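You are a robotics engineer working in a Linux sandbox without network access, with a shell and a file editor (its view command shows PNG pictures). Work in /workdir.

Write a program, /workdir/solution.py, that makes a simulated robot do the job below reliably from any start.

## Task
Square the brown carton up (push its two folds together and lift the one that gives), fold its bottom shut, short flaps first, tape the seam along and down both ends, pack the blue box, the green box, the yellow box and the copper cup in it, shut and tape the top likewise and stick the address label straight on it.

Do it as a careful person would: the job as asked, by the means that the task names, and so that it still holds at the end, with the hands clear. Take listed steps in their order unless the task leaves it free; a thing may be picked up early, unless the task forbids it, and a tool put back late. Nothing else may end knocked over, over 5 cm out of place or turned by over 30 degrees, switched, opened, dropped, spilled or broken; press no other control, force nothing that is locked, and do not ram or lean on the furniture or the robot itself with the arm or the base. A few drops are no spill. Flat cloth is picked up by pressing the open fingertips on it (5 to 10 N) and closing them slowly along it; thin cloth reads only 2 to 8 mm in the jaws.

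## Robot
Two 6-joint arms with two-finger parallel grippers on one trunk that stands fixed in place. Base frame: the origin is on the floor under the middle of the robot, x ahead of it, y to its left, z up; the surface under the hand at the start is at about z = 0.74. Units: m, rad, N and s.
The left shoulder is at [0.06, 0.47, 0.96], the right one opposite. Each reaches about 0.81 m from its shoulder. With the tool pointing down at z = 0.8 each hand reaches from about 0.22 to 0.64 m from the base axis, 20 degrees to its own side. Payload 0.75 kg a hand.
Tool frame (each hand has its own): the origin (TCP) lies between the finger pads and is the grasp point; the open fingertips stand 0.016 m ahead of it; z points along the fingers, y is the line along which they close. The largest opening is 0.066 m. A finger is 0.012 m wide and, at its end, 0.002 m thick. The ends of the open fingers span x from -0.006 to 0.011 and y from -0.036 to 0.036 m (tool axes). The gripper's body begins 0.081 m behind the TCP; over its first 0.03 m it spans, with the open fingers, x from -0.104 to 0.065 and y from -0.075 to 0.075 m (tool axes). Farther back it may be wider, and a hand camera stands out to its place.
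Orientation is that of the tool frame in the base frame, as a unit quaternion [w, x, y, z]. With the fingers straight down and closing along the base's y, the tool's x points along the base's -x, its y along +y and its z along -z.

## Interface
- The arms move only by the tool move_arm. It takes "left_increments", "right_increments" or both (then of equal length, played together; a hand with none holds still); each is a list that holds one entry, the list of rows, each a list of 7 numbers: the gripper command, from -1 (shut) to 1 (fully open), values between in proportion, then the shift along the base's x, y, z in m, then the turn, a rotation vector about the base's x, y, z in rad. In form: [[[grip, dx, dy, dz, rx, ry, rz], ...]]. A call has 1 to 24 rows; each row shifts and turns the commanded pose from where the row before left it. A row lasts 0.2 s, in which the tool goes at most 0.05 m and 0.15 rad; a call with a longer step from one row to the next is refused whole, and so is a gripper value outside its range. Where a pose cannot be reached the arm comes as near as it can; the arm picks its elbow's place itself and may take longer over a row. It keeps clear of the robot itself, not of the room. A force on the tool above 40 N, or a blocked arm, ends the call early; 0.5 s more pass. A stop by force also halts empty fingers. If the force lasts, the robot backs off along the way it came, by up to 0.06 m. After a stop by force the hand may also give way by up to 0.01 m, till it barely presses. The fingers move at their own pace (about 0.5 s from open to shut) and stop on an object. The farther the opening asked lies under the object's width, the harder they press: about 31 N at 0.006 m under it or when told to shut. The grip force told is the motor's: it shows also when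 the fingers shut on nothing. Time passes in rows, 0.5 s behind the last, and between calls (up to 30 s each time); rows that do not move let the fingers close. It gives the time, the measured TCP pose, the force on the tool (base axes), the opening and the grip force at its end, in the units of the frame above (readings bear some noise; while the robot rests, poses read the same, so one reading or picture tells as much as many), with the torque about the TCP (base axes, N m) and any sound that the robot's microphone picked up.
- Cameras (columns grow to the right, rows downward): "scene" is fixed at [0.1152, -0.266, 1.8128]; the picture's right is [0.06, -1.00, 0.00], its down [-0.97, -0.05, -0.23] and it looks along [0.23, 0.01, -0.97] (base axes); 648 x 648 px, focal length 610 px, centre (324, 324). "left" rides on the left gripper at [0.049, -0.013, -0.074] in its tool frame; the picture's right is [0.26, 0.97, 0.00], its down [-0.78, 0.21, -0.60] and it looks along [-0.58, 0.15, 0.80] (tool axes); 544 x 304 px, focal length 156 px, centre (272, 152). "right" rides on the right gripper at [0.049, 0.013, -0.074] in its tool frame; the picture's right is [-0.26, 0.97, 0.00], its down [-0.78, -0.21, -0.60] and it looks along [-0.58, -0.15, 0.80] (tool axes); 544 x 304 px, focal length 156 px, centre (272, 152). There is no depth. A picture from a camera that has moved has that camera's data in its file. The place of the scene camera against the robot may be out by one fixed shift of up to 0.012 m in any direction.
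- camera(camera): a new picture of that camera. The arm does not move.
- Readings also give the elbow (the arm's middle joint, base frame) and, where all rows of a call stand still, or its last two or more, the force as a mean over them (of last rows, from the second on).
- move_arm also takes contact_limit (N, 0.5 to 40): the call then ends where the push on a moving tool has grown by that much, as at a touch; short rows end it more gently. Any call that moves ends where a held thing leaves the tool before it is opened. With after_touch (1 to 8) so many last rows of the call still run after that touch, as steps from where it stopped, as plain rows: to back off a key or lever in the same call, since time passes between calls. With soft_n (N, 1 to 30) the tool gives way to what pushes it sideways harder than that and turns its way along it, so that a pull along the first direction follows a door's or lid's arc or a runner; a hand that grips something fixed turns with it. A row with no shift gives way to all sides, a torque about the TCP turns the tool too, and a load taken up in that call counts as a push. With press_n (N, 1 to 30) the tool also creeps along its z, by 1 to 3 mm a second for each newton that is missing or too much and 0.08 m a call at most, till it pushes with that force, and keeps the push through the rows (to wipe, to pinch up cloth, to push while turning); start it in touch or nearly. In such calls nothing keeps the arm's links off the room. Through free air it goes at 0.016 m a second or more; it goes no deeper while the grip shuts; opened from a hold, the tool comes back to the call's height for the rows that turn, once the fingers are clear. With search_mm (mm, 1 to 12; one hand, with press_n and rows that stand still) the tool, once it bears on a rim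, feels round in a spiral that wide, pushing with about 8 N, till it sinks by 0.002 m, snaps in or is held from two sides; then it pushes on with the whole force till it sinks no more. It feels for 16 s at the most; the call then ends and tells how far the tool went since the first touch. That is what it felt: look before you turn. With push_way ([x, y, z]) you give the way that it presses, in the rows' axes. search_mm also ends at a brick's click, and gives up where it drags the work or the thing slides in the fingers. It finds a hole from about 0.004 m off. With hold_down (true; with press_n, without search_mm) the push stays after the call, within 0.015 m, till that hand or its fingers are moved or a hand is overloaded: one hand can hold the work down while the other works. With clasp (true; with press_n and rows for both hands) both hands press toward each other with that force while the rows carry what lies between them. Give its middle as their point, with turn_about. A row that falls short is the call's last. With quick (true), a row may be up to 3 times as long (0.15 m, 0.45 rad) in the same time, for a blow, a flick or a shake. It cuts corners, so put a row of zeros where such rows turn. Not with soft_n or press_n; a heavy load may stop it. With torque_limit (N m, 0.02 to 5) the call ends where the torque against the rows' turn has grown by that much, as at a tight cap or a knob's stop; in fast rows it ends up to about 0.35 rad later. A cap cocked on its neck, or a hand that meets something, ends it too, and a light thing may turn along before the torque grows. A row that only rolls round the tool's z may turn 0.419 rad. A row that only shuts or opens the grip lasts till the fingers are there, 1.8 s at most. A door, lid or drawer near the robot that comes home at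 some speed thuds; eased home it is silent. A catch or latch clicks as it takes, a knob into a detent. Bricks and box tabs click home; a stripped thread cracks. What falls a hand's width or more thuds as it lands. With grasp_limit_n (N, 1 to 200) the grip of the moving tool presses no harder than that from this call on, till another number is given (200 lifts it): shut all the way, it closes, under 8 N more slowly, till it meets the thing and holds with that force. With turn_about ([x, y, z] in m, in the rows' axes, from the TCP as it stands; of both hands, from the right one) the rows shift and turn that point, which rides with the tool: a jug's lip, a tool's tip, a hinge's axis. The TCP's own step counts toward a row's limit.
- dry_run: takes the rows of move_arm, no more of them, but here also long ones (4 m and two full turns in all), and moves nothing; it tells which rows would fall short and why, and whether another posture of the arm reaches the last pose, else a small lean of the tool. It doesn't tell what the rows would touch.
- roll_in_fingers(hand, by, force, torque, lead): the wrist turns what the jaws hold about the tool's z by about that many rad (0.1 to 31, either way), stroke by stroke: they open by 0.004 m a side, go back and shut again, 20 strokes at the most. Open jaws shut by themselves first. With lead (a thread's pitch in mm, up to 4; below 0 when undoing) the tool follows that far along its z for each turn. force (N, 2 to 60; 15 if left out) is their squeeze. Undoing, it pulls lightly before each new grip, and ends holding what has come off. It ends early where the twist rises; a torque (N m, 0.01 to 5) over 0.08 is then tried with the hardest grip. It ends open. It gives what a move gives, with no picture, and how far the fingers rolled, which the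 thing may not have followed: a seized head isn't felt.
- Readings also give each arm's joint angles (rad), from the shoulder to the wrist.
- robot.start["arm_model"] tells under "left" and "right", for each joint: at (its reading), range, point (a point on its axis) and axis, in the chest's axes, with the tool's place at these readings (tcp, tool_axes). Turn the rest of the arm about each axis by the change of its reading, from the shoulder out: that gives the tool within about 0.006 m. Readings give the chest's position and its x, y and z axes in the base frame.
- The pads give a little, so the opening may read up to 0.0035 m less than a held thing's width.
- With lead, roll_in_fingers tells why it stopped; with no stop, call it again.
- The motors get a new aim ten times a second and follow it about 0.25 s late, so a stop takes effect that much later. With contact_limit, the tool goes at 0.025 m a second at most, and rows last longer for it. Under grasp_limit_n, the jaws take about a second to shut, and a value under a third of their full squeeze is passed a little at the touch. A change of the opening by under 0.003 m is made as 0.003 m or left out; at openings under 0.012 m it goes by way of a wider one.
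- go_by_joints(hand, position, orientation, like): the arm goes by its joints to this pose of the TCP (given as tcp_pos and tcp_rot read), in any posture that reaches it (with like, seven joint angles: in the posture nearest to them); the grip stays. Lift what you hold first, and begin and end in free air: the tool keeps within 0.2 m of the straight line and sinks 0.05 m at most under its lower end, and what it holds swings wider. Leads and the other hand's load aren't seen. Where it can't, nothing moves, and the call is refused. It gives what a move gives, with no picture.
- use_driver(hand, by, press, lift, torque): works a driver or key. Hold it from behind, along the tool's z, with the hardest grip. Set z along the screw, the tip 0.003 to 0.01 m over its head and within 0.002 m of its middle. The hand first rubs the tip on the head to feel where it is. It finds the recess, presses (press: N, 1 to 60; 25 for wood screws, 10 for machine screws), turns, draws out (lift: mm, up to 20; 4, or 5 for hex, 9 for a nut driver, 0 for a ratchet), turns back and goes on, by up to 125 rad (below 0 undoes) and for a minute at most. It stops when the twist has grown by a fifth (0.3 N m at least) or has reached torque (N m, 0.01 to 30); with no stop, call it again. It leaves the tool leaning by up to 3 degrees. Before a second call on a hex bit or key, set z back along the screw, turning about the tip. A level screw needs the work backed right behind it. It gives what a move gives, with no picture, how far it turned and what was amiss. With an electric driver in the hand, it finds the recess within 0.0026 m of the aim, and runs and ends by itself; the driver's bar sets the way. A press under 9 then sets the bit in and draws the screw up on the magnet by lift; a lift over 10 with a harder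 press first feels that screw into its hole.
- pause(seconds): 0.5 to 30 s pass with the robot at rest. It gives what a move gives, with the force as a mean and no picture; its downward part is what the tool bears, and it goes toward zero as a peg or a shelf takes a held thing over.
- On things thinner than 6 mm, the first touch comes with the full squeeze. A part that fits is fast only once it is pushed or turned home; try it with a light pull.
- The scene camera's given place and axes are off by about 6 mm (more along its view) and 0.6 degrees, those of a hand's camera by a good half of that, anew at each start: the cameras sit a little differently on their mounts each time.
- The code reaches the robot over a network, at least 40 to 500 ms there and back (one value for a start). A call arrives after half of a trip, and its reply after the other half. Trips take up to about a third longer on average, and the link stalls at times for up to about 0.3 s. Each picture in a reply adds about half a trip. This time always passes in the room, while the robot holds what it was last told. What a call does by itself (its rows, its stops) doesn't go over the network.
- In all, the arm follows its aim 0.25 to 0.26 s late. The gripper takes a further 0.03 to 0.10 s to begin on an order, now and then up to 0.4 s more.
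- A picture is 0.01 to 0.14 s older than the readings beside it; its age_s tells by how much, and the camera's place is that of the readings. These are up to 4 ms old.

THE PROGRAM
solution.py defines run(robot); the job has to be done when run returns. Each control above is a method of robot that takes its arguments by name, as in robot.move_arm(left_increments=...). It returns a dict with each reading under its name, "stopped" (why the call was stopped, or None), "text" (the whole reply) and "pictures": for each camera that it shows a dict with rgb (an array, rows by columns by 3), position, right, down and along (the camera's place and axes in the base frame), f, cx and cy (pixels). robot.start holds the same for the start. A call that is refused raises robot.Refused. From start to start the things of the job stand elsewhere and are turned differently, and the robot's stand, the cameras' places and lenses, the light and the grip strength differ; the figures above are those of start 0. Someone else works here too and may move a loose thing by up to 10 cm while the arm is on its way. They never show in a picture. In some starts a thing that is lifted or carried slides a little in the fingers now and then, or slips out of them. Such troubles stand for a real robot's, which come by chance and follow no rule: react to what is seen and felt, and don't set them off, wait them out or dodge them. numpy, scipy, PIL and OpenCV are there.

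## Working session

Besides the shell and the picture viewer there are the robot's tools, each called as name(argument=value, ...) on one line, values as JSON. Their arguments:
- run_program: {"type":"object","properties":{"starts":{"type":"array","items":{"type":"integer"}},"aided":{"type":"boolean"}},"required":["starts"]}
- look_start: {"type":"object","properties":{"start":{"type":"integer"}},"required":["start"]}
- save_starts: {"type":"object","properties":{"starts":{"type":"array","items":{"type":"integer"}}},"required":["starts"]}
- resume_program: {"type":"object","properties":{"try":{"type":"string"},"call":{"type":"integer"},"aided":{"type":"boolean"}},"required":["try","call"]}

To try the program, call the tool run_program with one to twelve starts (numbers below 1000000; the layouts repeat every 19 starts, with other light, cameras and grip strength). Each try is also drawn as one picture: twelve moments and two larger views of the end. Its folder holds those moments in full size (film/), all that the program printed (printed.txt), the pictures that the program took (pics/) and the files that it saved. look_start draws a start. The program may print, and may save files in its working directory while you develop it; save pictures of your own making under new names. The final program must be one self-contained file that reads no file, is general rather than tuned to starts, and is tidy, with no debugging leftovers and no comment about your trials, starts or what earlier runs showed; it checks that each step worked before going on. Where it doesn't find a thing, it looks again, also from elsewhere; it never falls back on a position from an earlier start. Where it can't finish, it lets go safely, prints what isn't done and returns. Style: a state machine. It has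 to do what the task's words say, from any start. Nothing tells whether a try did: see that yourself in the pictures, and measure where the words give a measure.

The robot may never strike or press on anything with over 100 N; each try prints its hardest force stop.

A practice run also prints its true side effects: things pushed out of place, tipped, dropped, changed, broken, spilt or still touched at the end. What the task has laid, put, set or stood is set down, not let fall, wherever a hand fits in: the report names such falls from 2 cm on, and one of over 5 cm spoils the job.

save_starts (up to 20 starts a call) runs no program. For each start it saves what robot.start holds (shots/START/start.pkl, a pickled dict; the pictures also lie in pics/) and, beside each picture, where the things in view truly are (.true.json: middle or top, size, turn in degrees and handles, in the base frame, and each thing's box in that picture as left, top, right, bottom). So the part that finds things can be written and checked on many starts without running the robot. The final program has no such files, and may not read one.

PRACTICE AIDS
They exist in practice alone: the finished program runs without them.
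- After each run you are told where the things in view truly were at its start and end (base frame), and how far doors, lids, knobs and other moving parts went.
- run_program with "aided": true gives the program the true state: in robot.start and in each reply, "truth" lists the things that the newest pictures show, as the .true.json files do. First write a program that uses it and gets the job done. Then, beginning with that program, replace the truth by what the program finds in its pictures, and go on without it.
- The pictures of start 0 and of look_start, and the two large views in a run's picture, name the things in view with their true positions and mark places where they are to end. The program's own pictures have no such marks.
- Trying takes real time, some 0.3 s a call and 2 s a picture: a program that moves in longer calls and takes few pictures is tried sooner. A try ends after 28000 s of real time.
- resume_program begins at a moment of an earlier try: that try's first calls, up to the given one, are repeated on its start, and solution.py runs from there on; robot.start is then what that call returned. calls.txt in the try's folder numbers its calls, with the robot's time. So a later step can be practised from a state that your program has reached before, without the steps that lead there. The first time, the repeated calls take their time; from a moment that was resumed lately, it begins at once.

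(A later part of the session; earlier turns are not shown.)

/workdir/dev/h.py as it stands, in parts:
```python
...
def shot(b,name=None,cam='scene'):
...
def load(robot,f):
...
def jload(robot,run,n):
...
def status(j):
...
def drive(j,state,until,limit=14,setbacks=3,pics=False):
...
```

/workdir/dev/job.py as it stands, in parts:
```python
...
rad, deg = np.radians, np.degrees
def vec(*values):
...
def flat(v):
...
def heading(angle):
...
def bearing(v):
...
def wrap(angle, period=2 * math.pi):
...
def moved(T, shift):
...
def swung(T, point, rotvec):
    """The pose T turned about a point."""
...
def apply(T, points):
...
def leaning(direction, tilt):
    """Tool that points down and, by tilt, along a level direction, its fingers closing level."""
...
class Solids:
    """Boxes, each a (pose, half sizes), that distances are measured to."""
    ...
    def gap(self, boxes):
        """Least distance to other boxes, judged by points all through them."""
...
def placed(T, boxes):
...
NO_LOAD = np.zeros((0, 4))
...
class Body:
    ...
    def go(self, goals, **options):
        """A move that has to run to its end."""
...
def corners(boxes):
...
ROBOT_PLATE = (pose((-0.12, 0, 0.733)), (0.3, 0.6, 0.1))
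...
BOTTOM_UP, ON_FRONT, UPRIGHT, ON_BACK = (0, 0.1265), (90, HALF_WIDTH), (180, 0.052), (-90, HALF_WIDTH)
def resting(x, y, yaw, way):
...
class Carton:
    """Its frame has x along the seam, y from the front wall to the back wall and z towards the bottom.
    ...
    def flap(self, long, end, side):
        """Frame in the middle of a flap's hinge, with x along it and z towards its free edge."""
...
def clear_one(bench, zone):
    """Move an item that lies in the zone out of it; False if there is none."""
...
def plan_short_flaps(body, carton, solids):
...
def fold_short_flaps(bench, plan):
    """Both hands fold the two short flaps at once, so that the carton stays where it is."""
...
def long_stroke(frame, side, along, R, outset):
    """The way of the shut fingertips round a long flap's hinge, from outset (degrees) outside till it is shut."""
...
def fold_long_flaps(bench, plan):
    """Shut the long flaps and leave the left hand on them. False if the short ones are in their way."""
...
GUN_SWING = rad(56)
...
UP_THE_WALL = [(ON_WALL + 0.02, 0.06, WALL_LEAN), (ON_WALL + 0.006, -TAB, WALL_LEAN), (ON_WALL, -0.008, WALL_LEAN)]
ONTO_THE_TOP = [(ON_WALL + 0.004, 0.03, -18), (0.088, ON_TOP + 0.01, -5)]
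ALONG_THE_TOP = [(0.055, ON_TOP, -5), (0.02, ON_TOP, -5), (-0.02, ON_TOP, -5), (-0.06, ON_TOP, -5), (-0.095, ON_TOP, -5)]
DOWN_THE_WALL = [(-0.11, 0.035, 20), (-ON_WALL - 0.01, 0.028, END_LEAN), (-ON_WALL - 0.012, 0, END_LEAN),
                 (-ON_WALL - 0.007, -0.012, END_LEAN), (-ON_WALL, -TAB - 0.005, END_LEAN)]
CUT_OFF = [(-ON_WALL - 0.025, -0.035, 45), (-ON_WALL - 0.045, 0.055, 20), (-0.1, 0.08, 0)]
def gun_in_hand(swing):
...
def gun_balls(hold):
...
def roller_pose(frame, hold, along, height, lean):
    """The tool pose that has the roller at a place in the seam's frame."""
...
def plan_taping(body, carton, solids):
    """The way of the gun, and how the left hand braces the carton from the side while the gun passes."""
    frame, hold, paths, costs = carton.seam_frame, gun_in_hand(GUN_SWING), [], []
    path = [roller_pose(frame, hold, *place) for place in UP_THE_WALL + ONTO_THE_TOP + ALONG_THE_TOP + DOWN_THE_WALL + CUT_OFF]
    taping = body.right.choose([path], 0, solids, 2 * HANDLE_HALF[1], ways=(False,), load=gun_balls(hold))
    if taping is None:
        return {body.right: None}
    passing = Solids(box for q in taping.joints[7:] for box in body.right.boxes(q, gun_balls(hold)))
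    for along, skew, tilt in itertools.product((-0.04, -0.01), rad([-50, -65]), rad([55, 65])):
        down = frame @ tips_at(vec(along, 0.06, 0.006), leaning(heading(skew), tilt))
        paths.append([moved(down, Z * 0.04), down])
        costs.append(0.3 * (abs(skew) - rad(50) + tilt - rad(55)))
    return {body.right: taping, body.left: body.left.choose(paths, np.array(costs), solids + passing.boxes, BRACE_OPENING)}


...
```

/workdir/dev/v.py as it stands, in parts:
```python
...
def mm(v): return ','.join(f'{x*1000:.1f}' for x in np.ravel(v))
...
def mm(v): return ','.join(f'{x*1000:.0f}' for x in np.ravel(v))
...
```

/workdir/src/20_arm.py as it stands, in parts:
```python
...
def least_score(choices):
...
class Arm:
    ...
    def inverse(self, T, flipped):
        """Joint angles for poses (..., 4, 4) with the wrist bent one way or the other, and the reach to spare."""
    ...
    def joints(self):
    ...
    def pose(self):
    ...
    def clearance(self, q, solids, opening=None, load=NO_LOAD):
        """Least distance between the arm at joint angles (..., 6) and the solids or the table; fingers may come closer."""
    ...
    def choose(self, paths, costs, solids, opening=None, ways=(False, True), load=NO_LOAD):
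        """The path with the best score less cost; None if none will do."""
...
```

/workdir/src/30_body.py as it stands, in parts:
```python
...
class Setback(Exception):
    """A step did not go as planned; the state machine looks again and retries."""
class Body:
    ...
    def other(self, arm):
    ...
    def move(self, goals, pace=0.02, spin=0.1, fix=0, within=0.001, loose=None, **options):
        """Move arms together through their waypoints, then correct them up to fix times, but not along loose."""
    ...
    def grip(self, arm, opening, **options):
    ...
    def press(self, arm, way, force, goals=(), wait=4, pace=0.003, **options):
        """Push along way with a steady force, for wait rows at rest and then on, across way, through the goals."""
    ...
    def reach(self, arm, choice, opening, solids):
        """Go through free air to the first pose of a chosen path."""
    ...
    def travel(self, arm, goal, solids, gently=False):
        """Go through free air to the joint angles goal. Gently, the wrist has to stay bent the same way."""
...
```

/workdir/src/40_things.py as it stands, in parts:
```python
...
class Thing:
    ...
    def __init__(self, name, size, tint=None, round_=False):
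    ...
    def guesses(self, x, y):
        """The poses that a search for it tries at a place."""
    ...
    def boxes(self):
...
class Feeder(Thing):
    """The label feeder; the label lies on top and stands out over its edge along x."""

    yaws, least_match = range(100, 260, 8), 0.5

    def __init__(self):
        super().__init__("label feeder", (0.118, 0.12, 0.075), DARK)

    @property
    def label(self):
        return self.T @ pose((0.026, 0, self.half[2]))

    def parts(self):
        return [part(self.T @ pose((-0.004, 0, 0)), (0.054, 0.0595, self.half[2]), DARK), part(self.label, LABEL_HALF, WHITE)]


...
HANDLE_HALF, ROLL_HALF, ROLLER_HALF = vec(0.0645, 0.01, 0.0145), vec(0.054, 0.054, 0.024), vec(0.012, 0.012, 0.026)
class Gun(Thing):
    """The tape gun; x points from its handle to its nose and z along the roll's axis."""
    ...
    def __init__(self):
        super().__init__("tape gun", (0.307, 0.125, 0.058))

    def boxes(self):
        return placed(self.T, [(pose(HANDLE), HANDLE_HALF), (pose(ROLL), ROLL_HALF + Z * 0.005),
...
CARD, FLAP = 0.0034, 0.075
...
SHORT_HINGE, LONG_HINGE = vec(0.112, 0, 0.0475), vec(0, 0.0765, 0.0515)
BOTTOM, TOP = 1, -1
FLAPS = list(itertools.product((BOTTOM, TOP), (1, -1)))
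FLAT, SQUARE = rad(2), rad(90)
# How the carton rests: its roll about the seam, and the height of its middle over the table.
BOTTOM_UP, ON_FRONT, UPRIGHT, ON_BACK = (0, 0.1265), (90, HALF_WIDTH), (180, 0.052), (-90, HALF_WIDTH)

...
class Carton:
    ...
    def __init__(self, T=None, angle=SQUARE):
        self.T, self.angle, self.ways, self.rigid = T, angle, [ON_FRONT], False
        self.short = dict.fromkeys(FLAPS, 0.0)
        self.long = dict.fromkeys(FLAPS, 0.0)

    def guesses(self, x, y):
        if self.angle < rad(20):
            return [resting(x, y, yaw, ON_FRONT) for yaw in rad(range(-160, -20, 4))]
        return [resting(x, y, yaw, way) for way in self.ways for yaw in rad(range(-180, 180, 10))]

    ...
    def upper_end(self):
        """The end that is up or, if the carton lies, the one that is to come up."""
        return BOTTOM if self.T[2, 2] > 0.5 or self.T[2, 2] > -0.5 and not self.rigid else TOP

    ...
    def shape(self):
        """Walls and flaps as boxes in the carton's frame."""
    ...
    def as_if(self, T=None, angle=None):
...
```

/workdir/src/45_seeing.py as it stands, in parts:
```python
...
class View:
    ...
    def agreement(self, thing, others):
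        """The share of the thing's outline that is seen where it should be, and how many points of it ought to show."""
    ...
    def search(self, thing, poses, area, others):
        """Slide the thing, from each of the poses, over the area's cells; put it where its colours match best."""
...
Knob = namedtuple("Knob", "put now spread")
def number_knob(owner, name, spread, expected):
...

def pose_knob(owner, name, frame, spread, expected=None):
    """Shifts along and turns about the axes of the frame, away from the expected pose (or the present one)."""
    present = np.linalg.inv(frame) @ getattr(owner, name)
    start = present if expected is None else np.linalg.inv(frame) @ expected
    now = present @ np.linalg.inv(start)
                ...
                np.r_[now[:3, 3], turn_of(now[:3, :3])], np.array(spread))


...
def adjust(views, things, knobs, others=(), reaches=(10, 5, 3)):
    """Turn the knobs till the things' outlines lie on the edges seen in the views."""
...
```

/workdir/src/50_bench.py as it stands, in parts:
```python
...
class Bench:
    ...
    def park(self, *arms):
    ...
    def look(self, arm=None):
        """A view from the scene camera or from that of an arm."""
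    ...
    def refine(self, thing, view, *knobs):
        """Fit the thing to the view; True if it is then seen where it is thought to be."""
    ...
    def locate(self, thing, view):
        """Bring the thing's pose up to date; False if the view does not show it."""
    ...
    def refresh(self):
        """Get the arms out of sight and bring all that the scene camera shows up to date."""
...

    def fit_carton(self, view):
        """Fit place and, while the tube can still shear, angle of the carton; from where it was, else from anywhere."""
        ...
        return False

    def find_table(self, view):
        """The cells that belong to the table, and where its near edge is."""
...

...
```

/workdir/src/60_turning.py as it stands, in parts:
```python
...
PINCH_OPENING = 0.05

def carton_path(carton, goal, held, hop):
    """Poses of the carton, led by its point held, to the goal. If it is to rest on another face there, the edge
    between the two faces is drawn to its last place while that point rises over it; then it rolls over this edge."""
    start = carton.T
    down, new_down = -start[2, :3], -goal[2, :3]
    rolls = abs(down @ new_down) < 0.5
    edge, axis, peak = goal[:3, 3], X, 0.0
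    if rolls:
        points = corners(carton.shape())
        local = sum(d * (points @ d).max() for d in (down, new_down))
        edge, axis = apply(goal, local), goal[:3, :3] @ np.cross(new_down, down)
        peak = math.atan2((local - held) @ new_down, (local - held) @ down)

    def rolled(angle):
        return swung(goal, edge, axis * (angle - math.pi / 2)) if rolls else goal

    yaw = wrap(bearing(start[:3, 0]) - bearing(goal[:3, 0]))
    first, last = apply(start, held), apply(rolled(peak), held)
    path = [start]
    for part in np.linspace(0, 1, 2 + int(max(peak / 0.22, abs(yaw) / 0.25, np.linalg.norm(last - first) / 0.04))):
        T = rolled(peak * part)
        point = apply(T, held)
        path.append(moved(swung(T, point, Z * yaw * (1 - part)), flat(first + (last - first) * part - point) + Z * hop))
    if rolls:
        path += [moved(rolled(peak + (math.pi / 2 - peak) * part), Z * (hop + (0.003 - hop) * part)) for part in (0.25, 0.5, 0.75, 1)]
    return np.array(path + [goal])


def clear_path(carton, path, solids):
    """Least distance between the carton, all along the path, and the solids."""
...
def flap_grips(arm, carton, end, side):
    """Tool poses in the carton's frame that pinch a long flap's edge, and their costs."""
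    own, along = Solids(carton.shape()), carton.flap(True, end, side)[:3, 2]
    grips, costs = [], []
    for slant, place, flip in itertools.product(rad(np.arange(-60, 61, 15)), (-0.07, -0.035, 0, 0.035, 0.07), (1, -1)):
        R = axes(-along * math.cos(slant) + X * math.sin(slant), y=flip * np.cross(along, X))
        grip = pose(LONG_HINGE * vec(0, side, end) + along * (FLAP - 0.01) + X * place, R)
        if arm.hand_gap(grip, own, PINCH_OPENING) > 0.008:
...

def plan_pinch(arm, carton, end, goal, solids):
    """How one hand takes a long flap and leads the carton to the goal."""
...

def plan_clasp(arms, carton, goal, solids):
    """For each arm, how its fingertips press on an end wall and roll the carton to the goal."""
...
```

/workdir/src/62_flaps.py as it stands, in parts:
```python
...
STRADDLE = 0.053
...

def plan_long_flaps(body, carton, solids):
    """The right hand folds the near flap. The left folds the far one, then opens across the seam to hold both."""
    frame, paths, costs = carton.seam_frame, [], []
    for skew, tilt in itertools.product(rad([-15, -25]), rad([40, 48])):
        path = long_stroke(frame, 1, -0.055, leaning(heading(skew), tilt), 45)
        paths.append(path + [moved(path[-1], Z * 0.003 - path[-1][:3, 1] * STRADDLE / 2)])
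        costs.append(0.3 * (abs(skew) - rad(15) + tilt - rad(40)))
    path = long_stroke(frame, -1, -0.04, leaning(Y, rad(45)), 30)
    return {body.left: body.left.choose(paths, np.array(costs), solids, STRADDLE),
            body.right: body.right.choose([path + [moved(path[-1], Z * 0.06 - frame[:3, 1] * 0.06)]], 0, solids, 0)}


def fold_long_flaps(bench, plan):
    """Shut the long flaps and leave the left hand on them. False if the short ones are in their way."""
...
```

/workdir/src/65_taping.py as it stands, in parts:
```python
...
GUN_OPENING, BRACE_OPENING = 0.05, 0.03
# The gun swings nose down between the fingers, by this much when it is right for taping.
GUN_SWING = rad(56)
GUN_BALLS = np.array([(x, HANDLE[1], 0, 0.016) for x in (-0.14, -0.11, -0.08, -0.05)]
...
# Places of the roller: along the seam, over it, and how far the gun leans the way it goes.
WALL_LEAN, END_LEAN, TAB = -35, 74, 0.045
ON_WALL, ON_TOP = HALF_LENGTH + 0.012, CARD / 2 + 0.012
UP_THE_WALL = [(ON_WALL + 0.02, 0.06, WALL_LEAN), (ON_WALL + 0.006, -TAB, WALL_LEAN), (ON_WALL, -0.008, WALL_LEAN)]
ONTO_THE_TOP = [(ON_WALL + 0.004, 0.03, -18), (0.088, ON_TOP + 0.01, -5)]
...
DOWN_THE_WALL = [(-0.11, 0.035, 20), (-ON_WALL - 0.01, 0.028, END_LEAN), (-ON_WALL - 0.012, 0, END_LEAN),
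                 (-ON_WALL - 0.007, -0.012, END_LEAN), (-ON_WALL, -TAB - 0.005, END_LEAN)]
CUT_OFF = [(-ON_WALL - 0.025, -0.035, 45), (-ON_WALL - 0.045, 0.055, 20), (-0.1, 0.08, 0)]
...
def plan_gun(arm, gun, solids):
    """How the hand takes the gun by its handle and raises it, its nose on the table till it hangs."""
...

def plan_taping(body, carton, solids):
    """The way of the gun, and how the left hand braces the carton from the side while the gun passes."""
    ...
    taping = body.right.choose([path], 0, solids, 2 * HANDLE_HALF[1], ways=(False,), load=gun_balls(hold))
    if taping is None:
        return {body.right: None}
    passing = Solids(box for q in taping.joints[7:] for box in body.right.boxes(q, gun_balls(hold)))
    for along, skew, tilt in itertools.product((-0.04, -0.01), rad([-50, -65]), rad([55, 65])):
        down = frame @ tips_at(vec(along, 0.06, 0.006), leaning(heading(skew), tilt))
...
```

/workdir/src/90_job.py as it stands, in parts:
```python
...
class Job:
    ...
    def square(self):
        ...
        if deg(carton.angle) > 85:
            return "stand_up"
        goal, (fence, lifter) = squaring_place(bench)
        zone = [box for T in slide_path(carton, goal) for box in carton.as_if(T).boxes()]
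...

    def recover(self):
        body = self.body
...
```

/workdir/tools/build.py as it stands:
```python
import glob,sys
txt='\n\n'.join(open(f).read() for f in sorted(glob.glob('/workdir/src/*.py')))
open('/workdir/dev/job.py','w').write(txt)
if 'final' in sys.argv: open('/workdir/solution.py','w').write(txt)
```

```bash
cd /workdir; ls src; cat >> dev/v.py <<'EOF'
def why(arm,path,solids,opening=None,load=NO_LOAD,fl=False):
    q,sp=arm.inverse(np.array(path),fl); q=np.unwrap(q,axis=0); g=arm.clearance(q,solids,opening,load)
    print(' spare',mm(sp),'\n gap',mm(g)); [print(f' q{i+1}',','.join(f'{v:.0f}' for v in deg(q[:,i]))) for i in(3,4,5)]
EOF
cat > /tmp/t13.py <<'EOF'
import sys; sys.path.insert(0,'/workdir/dev'); from layouts import *
W=pickle.load(open('/workdir/dev/layouts.pkl','rb')); w=W[6]; b=w.body
S=Solids([ROBOT_PLATE]); hold=gun_in_hand(GUN_SWING)
for way in(BOTTOM_UP,UPRIGHT):
    C=Carton(resting(.36,-.24,rad(-44),way)); f=C.seam_frame
    why(b.right,[roller_pose(f,hold,*p) for p in UP_THE_WALL+ONTO_THE_TOP+ALONG_THE_TOP+DOWN_THE_WALL+CUT_OFF],S,.02,gun_balls(hold))
    why(b.left,long_stroke(f,1,-0.055,leaning(heading(rad(-15)),rad(40)),45),S,0)
    why(b.right,long_stroke(f,-1,-0.04,leaning(Y,rad(45)),30),S,0)
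EOF
python3 /tmp/t13.py
```

```text
00_head.py
10_geometry.py
20_arm.py
30_body.py
40_things.py
45_seeing.py
50_bench.py
55_items.py
58_squaring.py
60_turning.py
62_flaps.py
65_taping.py
70_packing.py
90_job.py
 spare -23,37,25,38,91,112,124,134,141,145,109,57,62,68,79,101,71,87 
 gap 147,117,154,193,187,177,177,169,145,126,135,119,96,89,65,64,133,177
 q4 55,47,48,37,24,22,20,16,12,8,-32,-71,-70,-69,-67,-53,-35,-1
 q5 118,99,103,97,81,77,75,73,71,70,83,110,109,108,105,94,92,83
 q6 -20,-43,-37,-38,-35,-32,-27,-20,-13,-5,22,27,31,33,39,40,26,2
 spare 15,40,28,20,16,14,14,15,16 
 gap 156,159,154,148,143,139,136,135,134
 q4 -1,-1,-3,-5,-6,-7,-8,-8,-8
 q5 60,45,50,53,54,53,52,51,50
 q6 1,2,5,7,9,11,12,12,13
 spare 348,412,396,381,373,370,371,373,376 
 gap 190,142,154,158,154,145,136,129,122
 q4 8,13,12,11,12,13,16,20,26
 q5 42,25,25,22,19,15,12,10,8
 q6 -12,-17,-16,-15,-15,-17,-19,-23,-29
 spare 13,62,55,83,144,165,178,190,199,203,164,70,71,75,81,131,125,149 
 gap 148,43,80,119,112,102,102,102,102,89,86,63,39,28,-2,37,66,118
 q4 49,46,47,37,26,24,22,18,14,9,-34,-68,-67,-66,-66,-53,-36,-1
 q5 106,90,93,84,68,64,61,59,57,55,71,107,106,104,102,86,80,68
 q6 -35,-52,-48,-47,-42,-38,-33,-25,-16,-8,30,37,40,42,47,50,35,2
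 spare 40,56,46,38,33,30,28,28,28 
 gap 159,144,149,145,137,123,112,105,97
 q4 -1,-1,-4,-6,-7,-9,-9,-10,-10
 q5 45,34,38,40,41,41,40,40,39
 q6 2,2,6,9,11,13,14,15,15
 spare 411,463,446,427,415,407,404,403,404 
 gap 142,73,81,84,82,76,69,64,59
 q4 13,87,75,90,125,151,161,165,167
 q5 25,5,5,4,5,7,10,13,15
 q6 -17,-92,-79,-95,-129,-155,-164,-168,-171
```

```bash
cd /workdir; python3 - <<'EOF'
p='/workdir/src/65_taping.py'; s=open(p).read()
s=s.replace("WALL_LEAN, END_LEAN, TAB = -35, 74, 0.045","WALL_LEAN, END_LEAN, TAB = -30, 72, 0.04").replace("(ON_WALL + 0.02, 0.06, WALL_LEAN)","(ON_WALL + 0.015, 0.05, -10)").replace("(-ON_WALL, -TAB - 0.005, END_LEAN)","(-ON_WALL, -TAB, END_LEAN)")
open(p,'w').write(s)
p='/workdir/src/62_flaps.py'; s=open(p).read()
a=s.index("def plan_long_flaps"); b=s.index("def fold_long_flaps")
s=s[:a]+'''def plan_long_flaps(body, carton, solids):
    """The right hand folds the near flap. The left folds the far one, then opens across the seam to hold both."""
    frame, tilts = carton.seam_frame, rad([42, 50, 58])
    far = [long_stroke(frame, 1, -0.06, leaning(heading(rad(-18)), tilt), 45) for tilt in tilts]
    near = [long_stroke(frame, -1, -0.04, leaning(Y, tilt - rad(22)), 30) for tilt in tilts]
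    far = [path + [moved(path[-1], Z * 0.003 - path[-1][:3, 1] * STRADDLE / 2)] for path in far]
    near = [path + [moved(path[-1], Z * 0.06 - frame[:3, 1] * 0.06)] for path in near]
    return {body.left: body.left.choose(far, 0.4 * (tilts - tilts[0]), solids, STRADDLE),
            body.right: body.right.choose(near, 0.4 * (tilts[-1] - tilts), solids, 0)}


'''+s[b:]
open(p,'w').write(s)
EOF
python3 tools/build.py; cat > /tmp/t12.py <<'EOF'
import sys; sys.path.insert(0,'/workdir/dev'); from layouts import *
W=pickle.load(open('/workdir/dev/layouts.pkl','rb')); w=W[6]; b=w.body
for a in b.arms: a.opening=.02
S=Solids([ROBOT_PLATE]); YW=(-60,-52,-44,-36,-28)
for way in(BOTTOM_UP,UPRIGHT):
  for name,f in(('long',lambda C:least_score(plan_long_flaps(b,C,S).values())),('gun',lambda C:least_score([plan_taping(b,C,S)[b.right]])),('tape',lambda C:least_score(plan_taping(b,C,S).values()))):
    print(name,way,'cols y=-.30..-.14',YW)
    for x in(.33,.36,.39,.42):
        print(x,' '.join(''.join((lambda s:'.' if s<0 else str(min(9,int(s*10))))(f(Carton(resting(x,y,rad(yaw),way)))) for y in np.arange(-.3,-.13,.02)) for yaw in YW))
EOF
python3 /tmp/t12.py
```

```text
long (0, 0.1265) cols y=-.30..-.14 (-60, -52, -44, -36, -28)
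0.33 .23587999 437899999 228799999 .44899999 ..4799999
0.36 ..2358799 .52779999 .35899999 .12879999 ..2698999
0.39 ...154889 ..4277899 .23899999 ..2579999 ...568999
0.42 .....4669 ...426879 ..5388999 ..2187999 ...338899
gun (0, 0.1265) cols y=-.30..-.14 (-60, -52, -44, -36, -28)
0.33 3........ 654...... 88776.... .3456663. .........
0.36 4........ 876...... 356882... ......... .........
0.39 5........ 687...... ......... ......... .........
0.42 5........ ......... ......... ......... .........
tape (0, 0.1265) cols y=-.30..-.14 (-60, -52, -44, -36, -28)
0.33 ......... ..2...... .5776.... .3456663. .........
0.36 ......... ......... ..5882... ......... .........
0.39 ......... ......... ......... ......... .........
0.42 ......... ......... ......... ......... .........
long (180, 0.052) cols y=-.30..-.14 (-60, -52, -44, -36, -28)
0.33 226588765 .76887643 .44887543 ..4787542 ..5788875
0.36 .22658887 336788754 .24888753 ..4487643 ..4568865
0.39 ..2265889 .14578876 ..5488865 ..2388754 ..2358865
0.42 ....44769 ..1356887 ...668886 ...448876 ...246875
gun (180, 0.052) cols y=-.30..-.14 (-60, -52, -44, -36, -28)
0.33 5........ 222...... ......... ......... .........
0.36 72....... 9994..... 444444... ......... .........
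0.39 93....... 9995..... 5789983.. ......... .........
0.42 93....... 8996..... ......3.. ......... .........
tape (180, 0.052) cols y=-.30..-.14 (-60, -52, -44, -36, -28)
0.33 ......... ..2...... ......... ......... .........
0.36 ......... ...3..... .24444... ......... .........
0.39 ......... ......... ...4783.. ......... .........
0.42 ......... ......... ......3.. ......... .........
```

```bash
cd /workdir; python3 - <<'EOF'
p='/workdir/src/65_taping.py'; s=open(p).read()
s=s.replace("WALL_LEAN, END_LEAN, TAB = -30, 72, 0.04","WALL_LEAN, END_LEAN, TAB = -25, 72, 0.04")
s=s.replace("itertools.product((-0.04, -0.01), rad([-50, -65]), rad([55, 65]))","itertools.product((-0.06, -0.035, -0.01), rad([-45, -55, -65]), rad([55, 68]))").replace("0.3 * (abs(skew) - rad(50) + tilt - rad(55))","0.2 * (tilt - rad(55)) + 2 * abs(along + 0.035)")
open(p,'w').write(s)
EOF
python3 tools/build.py; cat > /tmp/t12.py <<'EOF'
import sys; sys.path.insert(0,'/workdir/dev'); from layouts import *
import job
W=pickle.load(open('/workdir/dev/layouts.pkl','rb')); w=W[6]; b=w.body
for a in b.arms: a.opening=.02
S=Solids([ROBOT_PLATE]); YW=(-54,-48,-42,-36,-30)
for way in(BOTTOM_UP,UPRIGHT):
  for phi in(56,48,40):
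    job.GUN_SWING=rad(phi); f=lambda C:least_score(plan_taping(b,C,S).values())
    print(phi,way,'cols y=-.30..-.14',YW)
    for x in(.34,.37,.40):
        print(x,' '.join(''.join((lambda s:'.' if s<0 else str(min(9,int(s*10))))(f(Carton(resting(x,y,rad(yaw),way)))) for y in np.arange(-.3,-.13,.02)) for yaw in YW))
EOF
python3 /tmp/t12.py
```

```text
56 (0, 0.1265) cols y=-.30..-.14 (-54, -48, -42, -36, -30)
0.34 .4....... 5776..... 788885... 33444443. .........
0.37 ..3...... .577..... ..3333... ......... .........
0.4 ......... ...22.... ......... ......... .........
48 (0, 0.1265) cols y=-.30..-.14 (-54, -48, -42, -36, -30)
0.34 .463..... 56888.... 6889997.. .89999997 ...555543
0.37 ..34..... .56784... 56889993. .33444443 .........
0.4 ...2..... ..4675... ..234433. ......... .........
40 (0, 0.1265) cols y=-.30..-.14 (-54, -48, -42, -36, -30)
0.34 .4665.... 5677884.. ..7899993 ....99999 .....9999
0.37 ..366.... .567776.. ..7788996 ....99999 ....55443
0.4 ...26.... ..46677.. ..6778898 ...444444 .........
56 (180, 0.052) cols y=-.30..-.14 (-54, -48, -42, -36, -30)
0.34 .36...... ......... ......... ......... .........
0.37 ..3...... .3676.... 3666666.. ......... .........
0.4 ......... ..357.... .367888.. ......... .........
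48 (180, 0.052) cols y=-.30..-.14 (-54, -48, -42, -36, -30)
0.34 .367..... ......... ......... ......... .........
0.37 ..352.... .36788... .6666666. ......... .........
0.4 ...24.... ..35773.. .36788884 .57788888 .........
40 (180, 0.052) cols y=-.30..-.14 (-54, -48, -42, -36, -30)
0.34 .36673... ......... ......... ......... .........
0.37 ..3564... ...67784. .....6666 ......... .........
0.4 ...246... ....6776. ......889 ......... .........
```

```bash
cd /workdir; python3 - <<'EOF'
p='/workdir/src/65_taping.py'; s=open(p).read()
s=s.replace("GUN_SWING = rad(56)","GUN_SWING = rad(46)")
s+='''

def swing_of(hold):
    return math.atan2(hold[2, 0], hold[0, 0])


def watch_gun(bench, *guesses):
    """How the gun sits in the right hand, as its camera shows."""
    arm, gun, fits = bench.body.right, Gun(), []
    if abs(arm.width - 2 * HANDLE_HALF[1]) > 0.005:
        raise Setback("the tape gun is not between the fingers")
    view = bench.look(arm)
    for guess in guesses:
        gun.T = arm.pose @ guess
        adjust([view], [gun], [pose_knob(gun, "T", arm.pose, (0.008, 0.001, 0.008, 0.03, 0.15, 0.02))], reaches=(16, 8, 4, 3))
        fits.append((view.agreement(gun, [])[0], np.linalg.inv(arm.pose) @ gun.T))
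    share, hold = max(fits, key=lambda fit: fit[0])
    if share < 0.4:
        raise Setback("the tape gun is not seen in the hand")
    arm.load = gun_balls(hold)
    return hold


def take_gun(bench):
    body, arm, gun = bench.body, bench.body.right, bench.gun
    for looked in (False, True):
        choice = plan_gun(arm, gun, bench.solids(gun))
        if choice is None:
            raise Setback("the tape gun is out of reach")
        body.reach(arm, choice, GUN_OPENING, bench.solids())
        if not looked and not bench.locate(gun, bench.look(arm)):
            raise Setback("the tape gun is not where it was")
    body.go({arm: moved(choice.poses[1], Z * 0.035)}, fix=2, within=0.002)
    body.go({arm: choice.poses[1]}, pace=0.012, fix=2, within=0.002)
    body.grip(arm, 0)
    if abs(arm.width - 2 * HANDLE_HALF[1]) > 0.005:
        raise Setback("the tape gun is not between the fingers")
    gun.home, gun.T, arm.load = gun.T if gun.home is None else gun.home, None, gun_balls(gun_in_hand(rad(75)))
    body.go({arm: list(choice.poses[2:])}, pace=0.015)
    return watch_gun(bench, *map(gun_in_hand, rad(range(40, 111, 10))))


def set_swing(bench, hold):
    """Tilt the hand till the gun's weight has turned it between the fingers to the angle for taping."""
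    body, arm = bench.body, bench.body.right

    def tilted(tilt):
        return pose((0.4, -0.53, 1.13), leaning(heading(rad(-10)), tilt))

    body.travel(arm, arm.inverse(tilted(rad(20)), False)[0], bench.solids(), gently=True)
    hold, held_by_friction = watch_gun(bench, *map(gun_in_hand, rad(range(40, 111, 10)))), rad(20)
    for _ in range(6):
        side = np.sign(swing_of(hold) - GUN_SWING)
        if abs(swing_of(hold) - GUN_SWING) < rad(4):
            break
        body.go({arm: tilted(min(SQUARE - GUN_SWING + side * held_by_friction, rad(88)))}, spin=0.05, fix=1, within=0.01)
        hold = watch_gun(bench, *(swung(hold, X * 0.01, Y * side * slip) for slip in rad(range(0, 51, 10))))
        held_by_friction += np.clip(side * (swing_of(hold) - GUN_SWING), 0, rad(10))
    body.go({arm: tilted(SQUARE - swing_of(hold))}, spin=0.05)
    return hold


def lay_gun(bench):
    """Lay the gun back where it was."""
    body, arm, gun = bench.body, bench.body.right, Gun()
    gun.T = bench.gun.home
    choice = plan_gun(arm, gun, bench.solids())
    if choice is None:
        raise Setback("the tape gun's place is out of reach")
    body.travel(arm, choice.joints[-1], bench.solids(), gently=True)
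    for T in choice.poses[:0:-1]:
        body.move({arm: T}, pace=0.012, fix=1, within=0.004)
    bench.gun.T, arm.load = gun.T, NO_LOAD
    body.grip(arm, GUN_OPENING)
    body.go({arm: choice.poses[0]}, fix=1, within=0.005)


def run_tape(bench, hold):
    """With the left hand on the shut flaps, lay one strip: up one end wall, along the seam and down the other."""
    body, carton = bench.body, bench.carton
    left, right = body.arms
    bench.glance()
    frame, brace = carton.seam_frame, plan_taping(body, carton, bench.solids(carton), lenient=True)[left]
    if brace is None:
        raise Setback("the left hand cannot brace the carton")
    along = frame[:3, 0]

    def at(*places):
        return [roller_pose(frame, hold, *place) for place in places]

    def roll(way, force, places):
        body.heard.clear()
        for i, T in enumerate(at(*places)):
            if not body.press(right, way, force, [T], wait=2 if i else 8, hold_down=True):
                raise Setback("the tape gun met something")
        if "rip" not in body.heard:
            raise Setback("the tape does not run")

    body.travel(right, right.inverse(at(UP_THE_WALL[0])[0], False)[0], bench.solids(), gently=True)
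    hold = watch_gun(bench, hold)
    for preload in rad([11, 14, 17]):
        low, high = (swung(T, T[:3, 3], frame[:3, 1] * preload) for T in at((ON_WALL, *UP_THE_WALL[1][1:]), UP_THE_WALL[2]))
        body.go({right: at(UP_THE_WALL[1])}, pace=0.01, fix=2, within=0.002)
        body.heard.clear()
        body.go({right: [low, high]}, pace=0.004, spin=0.04)
        body.go({right: at(UP_THE_WALL[2])}, spin=0.04)
        if "rip" in body.heard:
            break
    else:
        raise Setback("the tape does not take")
    body.go({right: at(ONTO_THE_TOP[0])}, pace=0.005, spin=0.05)
    hold = watch_gun(bench, hold)
    body.go({right: at(ONTO_THE_TOP[1])}, pace=0.005, spin=0.05, fix=2, within=0.002)
    roll(-Z, 10, ALONG_THE_TOP[:2])
    body.go({left: moved(left.aim, Z * 0.05)}, pace=0.01)
    left.opening = BRACE_OPENING
    body.go({left: brace.poses[0]}, fix=1, within=0.003)
    body.go({left: brace.poses[1]}, pace=0.01, fix=2, within=0.002)
    body.press(left, -Z, 12, wait=10, hold_down=True)
    hold = watch_gun(bench, hold)
    roll(-Z, 10, ALONG_THE_TOP[2:])
    body.go({right: moved(right.aim, Z * 0.025)}, pace=0.008)
    body.go({right: at(*DOWN_THE_WALL[:2])}, pace=0.006, spin=0.05, fix=1, within=0.003)
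    hold = watch_gun(bench, hold)
    for T in at(*DOWN_THE_WALL[2:4]):
        body.go({right: T}, pace=0.006, fix=2, within=0.002)
    roll(along, 8, DOWN_THE_WALL[4:])
    body.heard.clear()
    body.go({right: at(*CUT_OFF[:2])}, pace=0.006, spin=0.05)
    if "snap" not in body.heard:
        raise Setback("the tape is not cut")
    body.go({left: moved(left.aim, Z * 0.05)}, pace=0.01)
    body.go({right: at(CUT_OFF[2])}, spin=0.06)
'''
s=s.replace("def plan_taping(body, carton, solids):","def plan_taping(body, carton, solids, lenient=False):")
s=s.replace('''    if taping is None:
        return {body.right: None}
    passing = Solids(box for q in taping.joints[7:] for box in body.right.boxes(q, gun_balls(hold)))
''','''    if taping is None and not lenient:
        return {body.right: None}
    passing = Solids(box for q in body.right.inverse(np.array(path[7:]), False)[0] for box in body.right.boxes(q, gun_balls(hold)))
''')
open(p,'w').write(s)

p='/workdir/src/40_things.py'; s=open(p).read()
s=s.replace('''        super().__init__("tape gun", (0.307, 0.125, 0.058))
''','''        super().__init__("tape gun", (0.307, 0.125, 0.058))
        self.home = None
''')
s=s.replace('''    @property
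    def upper_end(self):''','''    @property
    def way(self):
        roll = math.atan2(self.T[2, 1], self.T[2, 2])
        return min(WAYS, key=lambda way: abs(wrap(rad(way[0]) - roll)))

    @property
    def upper_end(self):''').replace("return BOTTOM if self.T[2, 2] > 0.5 or self.T[2, 2] > -0.5 and not self.rigid else TOP","return TOP if self.way == UPRIGHT or self.way != BOTTOM_UP and self.rigid else BOTTOM")
s=s.replace("BOTTOM_UP, ON_FRONT, UPRIGHT, ON_BACK = (0","WAYS = BOTTOM_UP, ON_FRONT, UPRIGHT, ON_BACK = (0")
s=s.replace("self.T, self.angle, self.ways, self.rigid = T, angle, [ON_FRONT], False","self.T, self.angle, self.rigid = T, angle, False")
s=s.replace("for way in self.ways for yaw in rad(range(-180, 180, 10))]","for way in WAYS for yaw in rad(range(-180, 180, 10))]")
open(p,'w').write(s)

p='/workdir/src/45_seeing.py'; s=open(p).read()
s=s.replace('''def pose_knob(''','''def flap_knob(flaps, key, spread):
    present = flaps[key]
    return Knob(lambda values: flaps.update({key: present + values[0]}), np.zeros(1), vec(spread))


def pose_knob(''')
open(p,'w').write(s)

p='/workdir/src/50_bench.py'; s=open(p).read()
a=s.index("    def fit_carton"); b=s.index("    def find_table")
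s=s[:a]+'''    def glance(self):
        """Fit the carton anew while a hand is on it; it is then known to be near where it was."""
        carton, kept = self.carton, copy.deepcopy(vars(self.carton))
        if not self.refine(carton, self.look(), *self.carton_knobs()):
            vars(carton).update(kept)

    def carton_knobs(self):
        carton = self.carton
        loose = [key for key in FLAPS if carton.angle > rad(20) and carton.long[key] != SQUARE]
        return [flap_knob(carton.long, key, 0.05) for key in loose] + [number_knob(carton, "angle", 0.2 * (not carton.rigid), carton.angle)]

    def fit_carton(self, view):
        """Fit place and, while the tube can still shear, angle of the carton; from where it was, else from anywhere."""
        carton = self.carton
        for angle in [None, carton.angle] + ([] if carton.rigid else list(rad([90, 70, 50, 30, 15, 110, 2]))):
            if angle is not None:
                carton.angle = angle
                view.search(carton, carton.guesses(*carton.T[:2, 3]), self.area, [])
            for _ in range(2):
                self.refine(carton, view, *self.carton_knobs())
            if self.agreement(carton, view)[0] > 0.7:
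                return True
        return False

'''+s[b:]
open(p,'w').write(s)

p='/workdir/src/60_turning.py'; s=open(p).read()
a=s.index("def plan_pinch"); b=s.index("def plan_clasp")
s=s[:a]+'''def plan_pinch(arm, carton, goal, solids):
    """How one hand takes a long flap and leads the carton to the goal, and the carton's path; None if it cannot."""
    lying, end, plans = carton.way in (ON_FRONT, ON_BACK), carton.upper_end, []
    for side in [int(np.sign(carton.T[2, 1]))] if lying else [1, -1]:
        path = carton_path(carton, goal, LONG_HINGE * vec(0, side, end), 0.014 if lying else 0.002)
        if clear_path(carton, path, solids) > 0.004:
            away = pose(carton.flap(True, end, side)[:3, 2] * 0.045)
            grips, costs = flap_grips(arm, carton, end, side)
            choice = arm.choose(np.concatenate([[path[0] @ away], path, [goal @ away]])[None] @ grips[:, None], costs, solids, PINCH_OPENING)
            plans += [(choice, path)] if choice else []
    return max(plans, key=lambda plan: plan[0].score, default=None)


def pinch_and_lead(bench, arm, choice, goal):
    body = bench.body
    body.reach(arm, choice, PINCH_OPENING, bench.solids())
    body.go({arm: choice.poses[1]}, pace=0.012, fix=2, within=0.0015)
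    body.grip(arm, 0)
    if arm.width < 0.0008:
        raise Setback("the flap is not between the fingers")
    for T in choice.poses[2:-1]:
        body.go({arm: T}, pace=0.015, fix=1, within=0.002)
    bench.carton.T = goal
    body.grip(arm, PINCH_OPENING)
    body.go({arm: choice.poses[-1]}, fix=1, within=0.005)


def best_places(bench, way, yaws, worth):
    """Poses in which the carton could rest that way with its seam at the yaws (degrees), the best first, with their worth."""
    carton, solids, rated = bench.carton, bench.solids(bench.carton, *bench.items), []
    now = bearing(carton.T[:3, 0])
    for x, y, yaw in itertools.product(np.arange(max(0.34, bench.near_edge + 0.1), 0.45, 0.015), np.arange(-0.28, -0.09, 0.02), rad(yaws)):
        placed_carton = carton.as_if(resting(x, y, now + wrap(yaw - now, math.pi), way))
        score = worth(placed_carton, solids)
        if score > 0 and solids.gap(placed_carton.boxes()) > 0.012:
            rated.append((score, placed_carton.T))
    return sorted(rated, key=lambda place: np.linalg.norm(place[1][:2, 3] - carton.T[:2, 3]) / 2 - place[0])


def bring(bench, way, yaws, worth):
    """True if the carton rests that way where worth(carton, solids) is good enough; if not, take a step towards that."""
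    body, carton, solids = bench.body, bench.carton, bench.solids(bench.carton, *bench.items)
    present = worth(carton, solids) if carton.way == way else -np.inf
    if present > 0.45:
        return True
    for score, goal in best_places(bench, way, yaws, worth)[:150]:
        if present > max(score - 0.2, 0):
            return True
        for arm in (body.right, body.left):
            plan = plan_pinch(arm, carton, goal, solids)
            if plan and plan[0].score > 0.3:
                choice, path = plan
                zone = [box for T in path for box in placed(T, carton.shape())] + [box for q in choice.joints for box in arm.boxes(q)]
                if not clear_one(bench, zone):
                    pinch_and_lead(bench, arm, choice, goal)
                return False
    raise Setback("the carton cannot be brought to a place to work at")


'''+s[b:]
s=s.replace('''    own, along = Solids(carton.shape()), carton.flap(True, end, side)[:3, 2]
''','''    own, flap = Solids(carton.shape()), carton.flap(True, end, side)
    along = flap[:3, 2]
''').replace("grip = pose(LONG_HINGE * vec(0, side, end) + along * (FLAP - 0.01) + X * place, R)","grip = pose(flap[:3, 3] + along * (FLAP - 0.01) + X * place, R)")
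open(p,'w').write(s)

p='/workdir/src/90_job.py'; s=open(p).read()
s=s.replace('''            return "stand_up"
''','''            return "fold_short"
''').replace('''    def recover(self):''','''    def sealing_worth(self, carton, solids):
        score = least_score(plan_long_flaps(self.body, carton, solids).values())
        return score if score < 0 else min(score, least_score(plan_taping(self.body, carton, solids).values()))

    def folding_worth(self, carton, solids):
        score = least_score(plan_short_flaps(self.body, carton, solids).values())
        return score if score < 0.5 else min(score, 0.5 + max(self.sealing_worth(carton, solids), 0) / 2)

    def fold_short(self):
        bench, carton = self.bench, self.bench.carton
        bench.refresh()
        if not bring(bench, UPRIGHT if carton.rigid else BOTTOM_UP, (-90, -80, -70, -54, -48, -42), self.folding_worth):
            return "fold_short"
        fold_short_flaps(bench, plan_short_flaps(self.body, carton, bench.solids(carton, *bench.items)))
        return "fold_long"

    def fold_long(self):
        bench, carton = self.bench, self.bench.carton
        bench.refresh()
        if not bring(bench, carton.way, range(-54, -29, 4), self.sealing_worth):
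            return "fold_long"
        fold_long_flaps(bench, plan_long_flaps(self.body, carton, bench.solids(carton, *bench.items)))
        return "fetch_gun"

    def fetch_gun(self):
        self.gun_hold = set_swing(self.bench, take_gun(self.bench))
        return "tape"

    def tape(self):
        run_tape(self.bench, self.gun_hold)
        return "return_gun"

    def return_gun(self):
        self.bench.park(self.body.left)
        lay_gun(self.bench)
        return "check_tape"

    def recover(self):''')
open(p,'w').write(s)
EOF
python3 tools/build.py; cat > solution.py <<'EOF'
import sys; sys.path.insert(0,'/workdir/dev'); from h import *
def run(robot):
    j,s=jload(robot,'086',362); j.bench.gun.home=None
    drive(j,s,['fetch_gun'],limit=9,setbacks=1,pics=True); shot(j.body,'e'); log(status(j))
EOF
```

```text
(no output)
```

resume_program(try="086_start0", call=362, aided=true)

```text
start 0: the program ran to its end; ended at 413 s after 4 calls; force stops 0; side effects: none; picture: runs/087_start0/film.png
truly, at the start (base frame, m): brown carton middle [0.371, -0.263, 0.742], turned -81.0 degrees; blue box middle [0.393, 0.156, 0.756], turned 113.0 degrees; brown carton inside top [0.327, -0.271, 0.818], turned -81.0 degrees; green box middle [0.287, -0.033, 0.754], turned 15.0 degrees; yellow box middle [0.393, -0.022, 0.752], turned 109.0 degrees; copper cup middle [0.239, 0.062, 0.761], turned 165.0 degrees; address label middle [0.525, 0.078, 0.815], turned -94.0 degrees; brown carton back wall middle [0.395, -0.411, 0.751], turned to 178.0 degrees (shut 90.0, open 0.0); brown carton back bottom flap middle [0.308, -0.426, 0.751], turned to 0.0 degrees (shut 90.0, open 0.0); brown carton back top flap middle [0.483, -0.396,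 0.751], turned to 0.0 degrees (shut 90.0, open 0.0); red tape gun middle [0.397, -0.602, 0.769], turned 6.0 degrees; brown carton front bottom flap middle [0.283, -0.278, 0.742], turned to 0.0 degrees (shut 90.0, open 0.0); label feeder middle [0.551, 0.076, 0.777], turned -94.0 degrees; brown carton front top flap middle [0.458, -0.249, 0.742], turned to 0.0 degrees (shut 90.0, open 0.0); brown carton left wall middle [0.365, -0.229, 0.748], turned to 2.0 degrees (shut 90.0, open 0.0); brown carton left bottom flap middle [0.281, -0.243, 0.748], turned to 0.0 degrees (shut 90.0, open 0.0)
truly, at the end (base frame, m): brown carton middle [0.339, -0.206, 0.742], turned -90.0 degrees; blue box middle [0.393, 0.156, 0.756], turned 113.0 degrees; green box middle [0.317, 0.132, 0.754], turned 120.0 degrees; yellow box middle [0.413, 0.034, 0.752], turned 90.0 degrees; copper cup middle [0.239, 0.062, 0.761], turned 165.0 degrees; address label middle [0.525, 0.078, 0.815], turned -94.0 degrees; brown carton right bottom flap middle [0.255, -0.314, 0.818], turned to -0.0 degrees (shut 90.0, open 0.0); brown carton right wall middle [0.34, -0.314, 0.819], turned to 93.1 degrees (shut 90.0, open 0.0); red tape gun middle [0.397, -0.602, 0.769], turned 6.0 degrees; brown carton back bottom flap middle [0.25, -0.198, 0.895], turned to 0.0 degrees (shut 90.0, open 0.0)
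truly, parts that move: brown carton back wall turns from 90 (shut) to 0 (open) degrees: 178 at the start, 45 to 178 on the way, 86.9 at the end; brown carton back bottom flap turns from 90 (shut) to 0 (open) degrees: 0 at the start, 0 to 0 on the way, 0 at the end; brown carton back top flap turns from 90 (shut) to 0 (open) degrees: 0 at the start, 0 to 0 on the way, 0 at the end; brown carton front bottom flap turns from 90 (shut) to 0 (open) degrees: 0 at the start, 0 to 0.1 on the way, 0.1 at the end; brown carton front top flap turns from 90 (shut) to 0 (open) degrees: 0 at the start, 0 to 0.1 on the way, 0.1 at the end; brown carton left wall turns from 90 (shut) to 0 (open) degrees: 2 at the start, 2 to 135 on the way, 93.1 at the end; brown carton left bottom flap turns from 90 (shut) to 0 (open) degrees: 0 at the start, 0 to 0 on the way, 0 at the end; brown carton left top flap turns from 90 (shut) to 0 (open) degrees: 0 at the start, 0 to 0 on the way, 0 at the end
```

```bash
cd /workdir; cd $(ls -d runs/*|tail -1); pwd; cat log.txt
```

```text
/workdir/runs/087_start0
362 square
    363 seen C(336,-204) y-90 r90 a93/93 s0,0,0,0 l0,-0,-0,0 [] err cart(-3,2;0)
363 fold_short
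    364 seen C(336,-204) y-90 r90 a93/93 s0,0,0,0 l0,-0,-1,0 [] err cart(-3,2;0)
  SETBACK 364 the carton cannot be brought to a place to work at ['fold_short', 'bring']
365 END fold_short cart(-3,2;0) labe(-0,4;0) tape(-2,2;-0) gree(-1,2;0) yell(-1,4;-0) blue(-1,5;0) copp(-2,3;24) leaf(-0,1;0)
C(336,-204) y-90 r90 a93/93 s0,0,0,0 l0,-0,-1,0 [] err cart(-3,2;0)
```

```bash
cd /workdir; cat >> dev/v.py <<'EOF'
def off(run,n):
    import glob,pickle
    return pickle.load(open(glob.glob(f'/workdir/runs/{run}*/ck_{n}.pkl')[0],'rb'))[0]
EOF
cat > /tmp/t14.py <<'EOF'
import sys; sys.path.insert(0,'/workdir/dev'); from layouts import *
j=off('087',365); w=j.bench; b=w.body; C=w.carton; S=w.solids(C,*w.items)
t0=time.time(); P=best_places(w,BOTTOM_UP,(-90,-80,-70,-54,-48,-42),j.folding_worth); print(len(P),time.time()-t0)
for sc,T in P[:40:8]+P[-100::25]:
    path=carton_path(C,T,LONG_HINGE*vec(0,1,1),.014); pl=[plan_pinch(a,C,T,S) for a in b.arms]
    print(round(sc,2),mm(T[:2,3]),round(deg(bearing(T[:3,0]))),'clear',mm([S.gap(placed(p,C.shape())) for p in path]),[p and round(p[0].score,2) for p in pl])
print(len(flap_grips(b.right,C,1,1)[0]),mm(path[:,0,3]),mm(path[:,2,3]))
EOF
python3 /tmp/t14.py
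```

```text
143 2.6766726970672607
0.67 340,-160 -42 clear 29,29,-21,3,3,-9,-1,7,16,25,25 [None, None]
0.5 355,-180 -80 clear 29,29,-8,10,18,10,27,46,62,79,79 [None, None]
0.5 340,-160 -80 clear 29,29,-12,4,15,1,15,31,47,64,64 [None, None]
0.5 355,-160 -48 clear 29,29,-17,3,6,-4,7,19,31,43,43 [None, None]
0.5 340,-140 -70 clear 29,29,-16,3,6,-6,3,18,33,49,49 [None, None]
0.5 355,-140 -54 clear 29,29,-16,3,7,-4,7,20,34,47,47 [None, None]
0.5 355,-120 -48 clear 29,29,-17,3,6,-4,7,19,31,43,43 [None, None]
0.5 340,-100 -48 clear 29,29,-21,3,3,-10,-1,7,17,28,28 [None, None]
0.5 400,-100 -70 clear 29,29,-1,14,33,34,56,57,49,47,47 [None, None]
61 336,336,329,320,312,304,329,354,378,400,400 818,833,858,878,893,901,900,895,884,870,866
```

```bash
cd /workdir; python3 - <<'EOF'
p='/workdir/src/60_turning.py'; s=open(p).read()
a=s.index("def carton_path"); b=s.index("def clear_path")
s=s[:a]+'''def carton_path(carton, goal, held, hop):
    """Poses of the carton, led by its point held, to the goal. If it is to rest on another face there, the edge
    between the two faces is drawn to its last place while that point rises over it; then it rolls over this edge."""
    start = carton.T
    down, new_down = -start[2, :3], -goal[2, :3]
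    rolls = abs(down @ new_down) < 0.5
    edge, axis, peak = held, X, 0.0
    if rolls:
        points = corners(carton.shape())
        edge, axis = sum(d * (points @ d).max() for d in (down, new_down)), goal[:3, :3] @ np.cross(new_down, down)
        peak = math.atan2((edge - held) @ new_down, (edge - held) @ down)
    first, last, yaw = apply(start, edge), apply(goal, edge), wrap(bearing(start[:3, 0]) - bearing(goal[:3, 0]))

    def rolled(angle):
        return swung(goal, last, axis * (angle - math.pi / 2)) if rolls else goal

    path = [start]
    for part in np.linspace(0, 1, 2 + int(max(peak / 0.18, abs(yaw) / 0.25, np.linalg.norm(last - first) / 0.04))):
        to_go = 1 - part ** (2 if rolls else 1)
        path.append(moved(swung(rolled(peak * part), last, Z * yaw * to_go), flat(first - last) * to_go + Z * hop))
    if rolls:
        path += [moved(rolled(peak + (math.pi / 2 - peak) * part), Z * (hop + (0.003 - hop) * part)) for part in (0.25, 0.5, 0.75, 1)]
    return np.array(path + [goal])


'''+s[b:]
open(p,'w').write(s)
EOF
python3 tools/build.py; python3 /tmp/t14.py
```

```text
143 2.904337167739868
0.67 340,-160 -42 clear 29,29,22,7,28,22,-9,-1,7,16,25,25 [None, None]
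0.5 355,-180 -80 clear 29,29,25,13,34,36,10,27,46,62,79,79 [None, None]
0.5 340,-160 -80 clear 29,29,26,15,23,34,27,1,15,31,47,64,64 [None, None]
0.5 355,-160 -48 clear 29,29,23,9,30,27,-4,7,19,31,43,43 [None, None]
0.5 340,-140 -70 clear 29,29,23,9,29,24,-6,3,18,33,49,49 [None, None]
0.5 355,-140 -54 clear 29,29,23,9,30,27,-4,7,20,34,47,47 [None, None]
0.5 355,-120 -48 clear 29,29,23,9,30,27,-4,7,19,31,43,43 [None, None]
0.5 340,-100 -48 clear 29,29,22,7,28,22,-10,-1,7,17,28,28 [None, None]
0.5 400,-100 -70 clear 29,29,26,17,40,50,34,56,57,49,47,47 [None, None]
61 336,336,346,348,343,328,304,329,354,378,400,400 818,833,853,870,885,895,901,900,895,884,870,866
```

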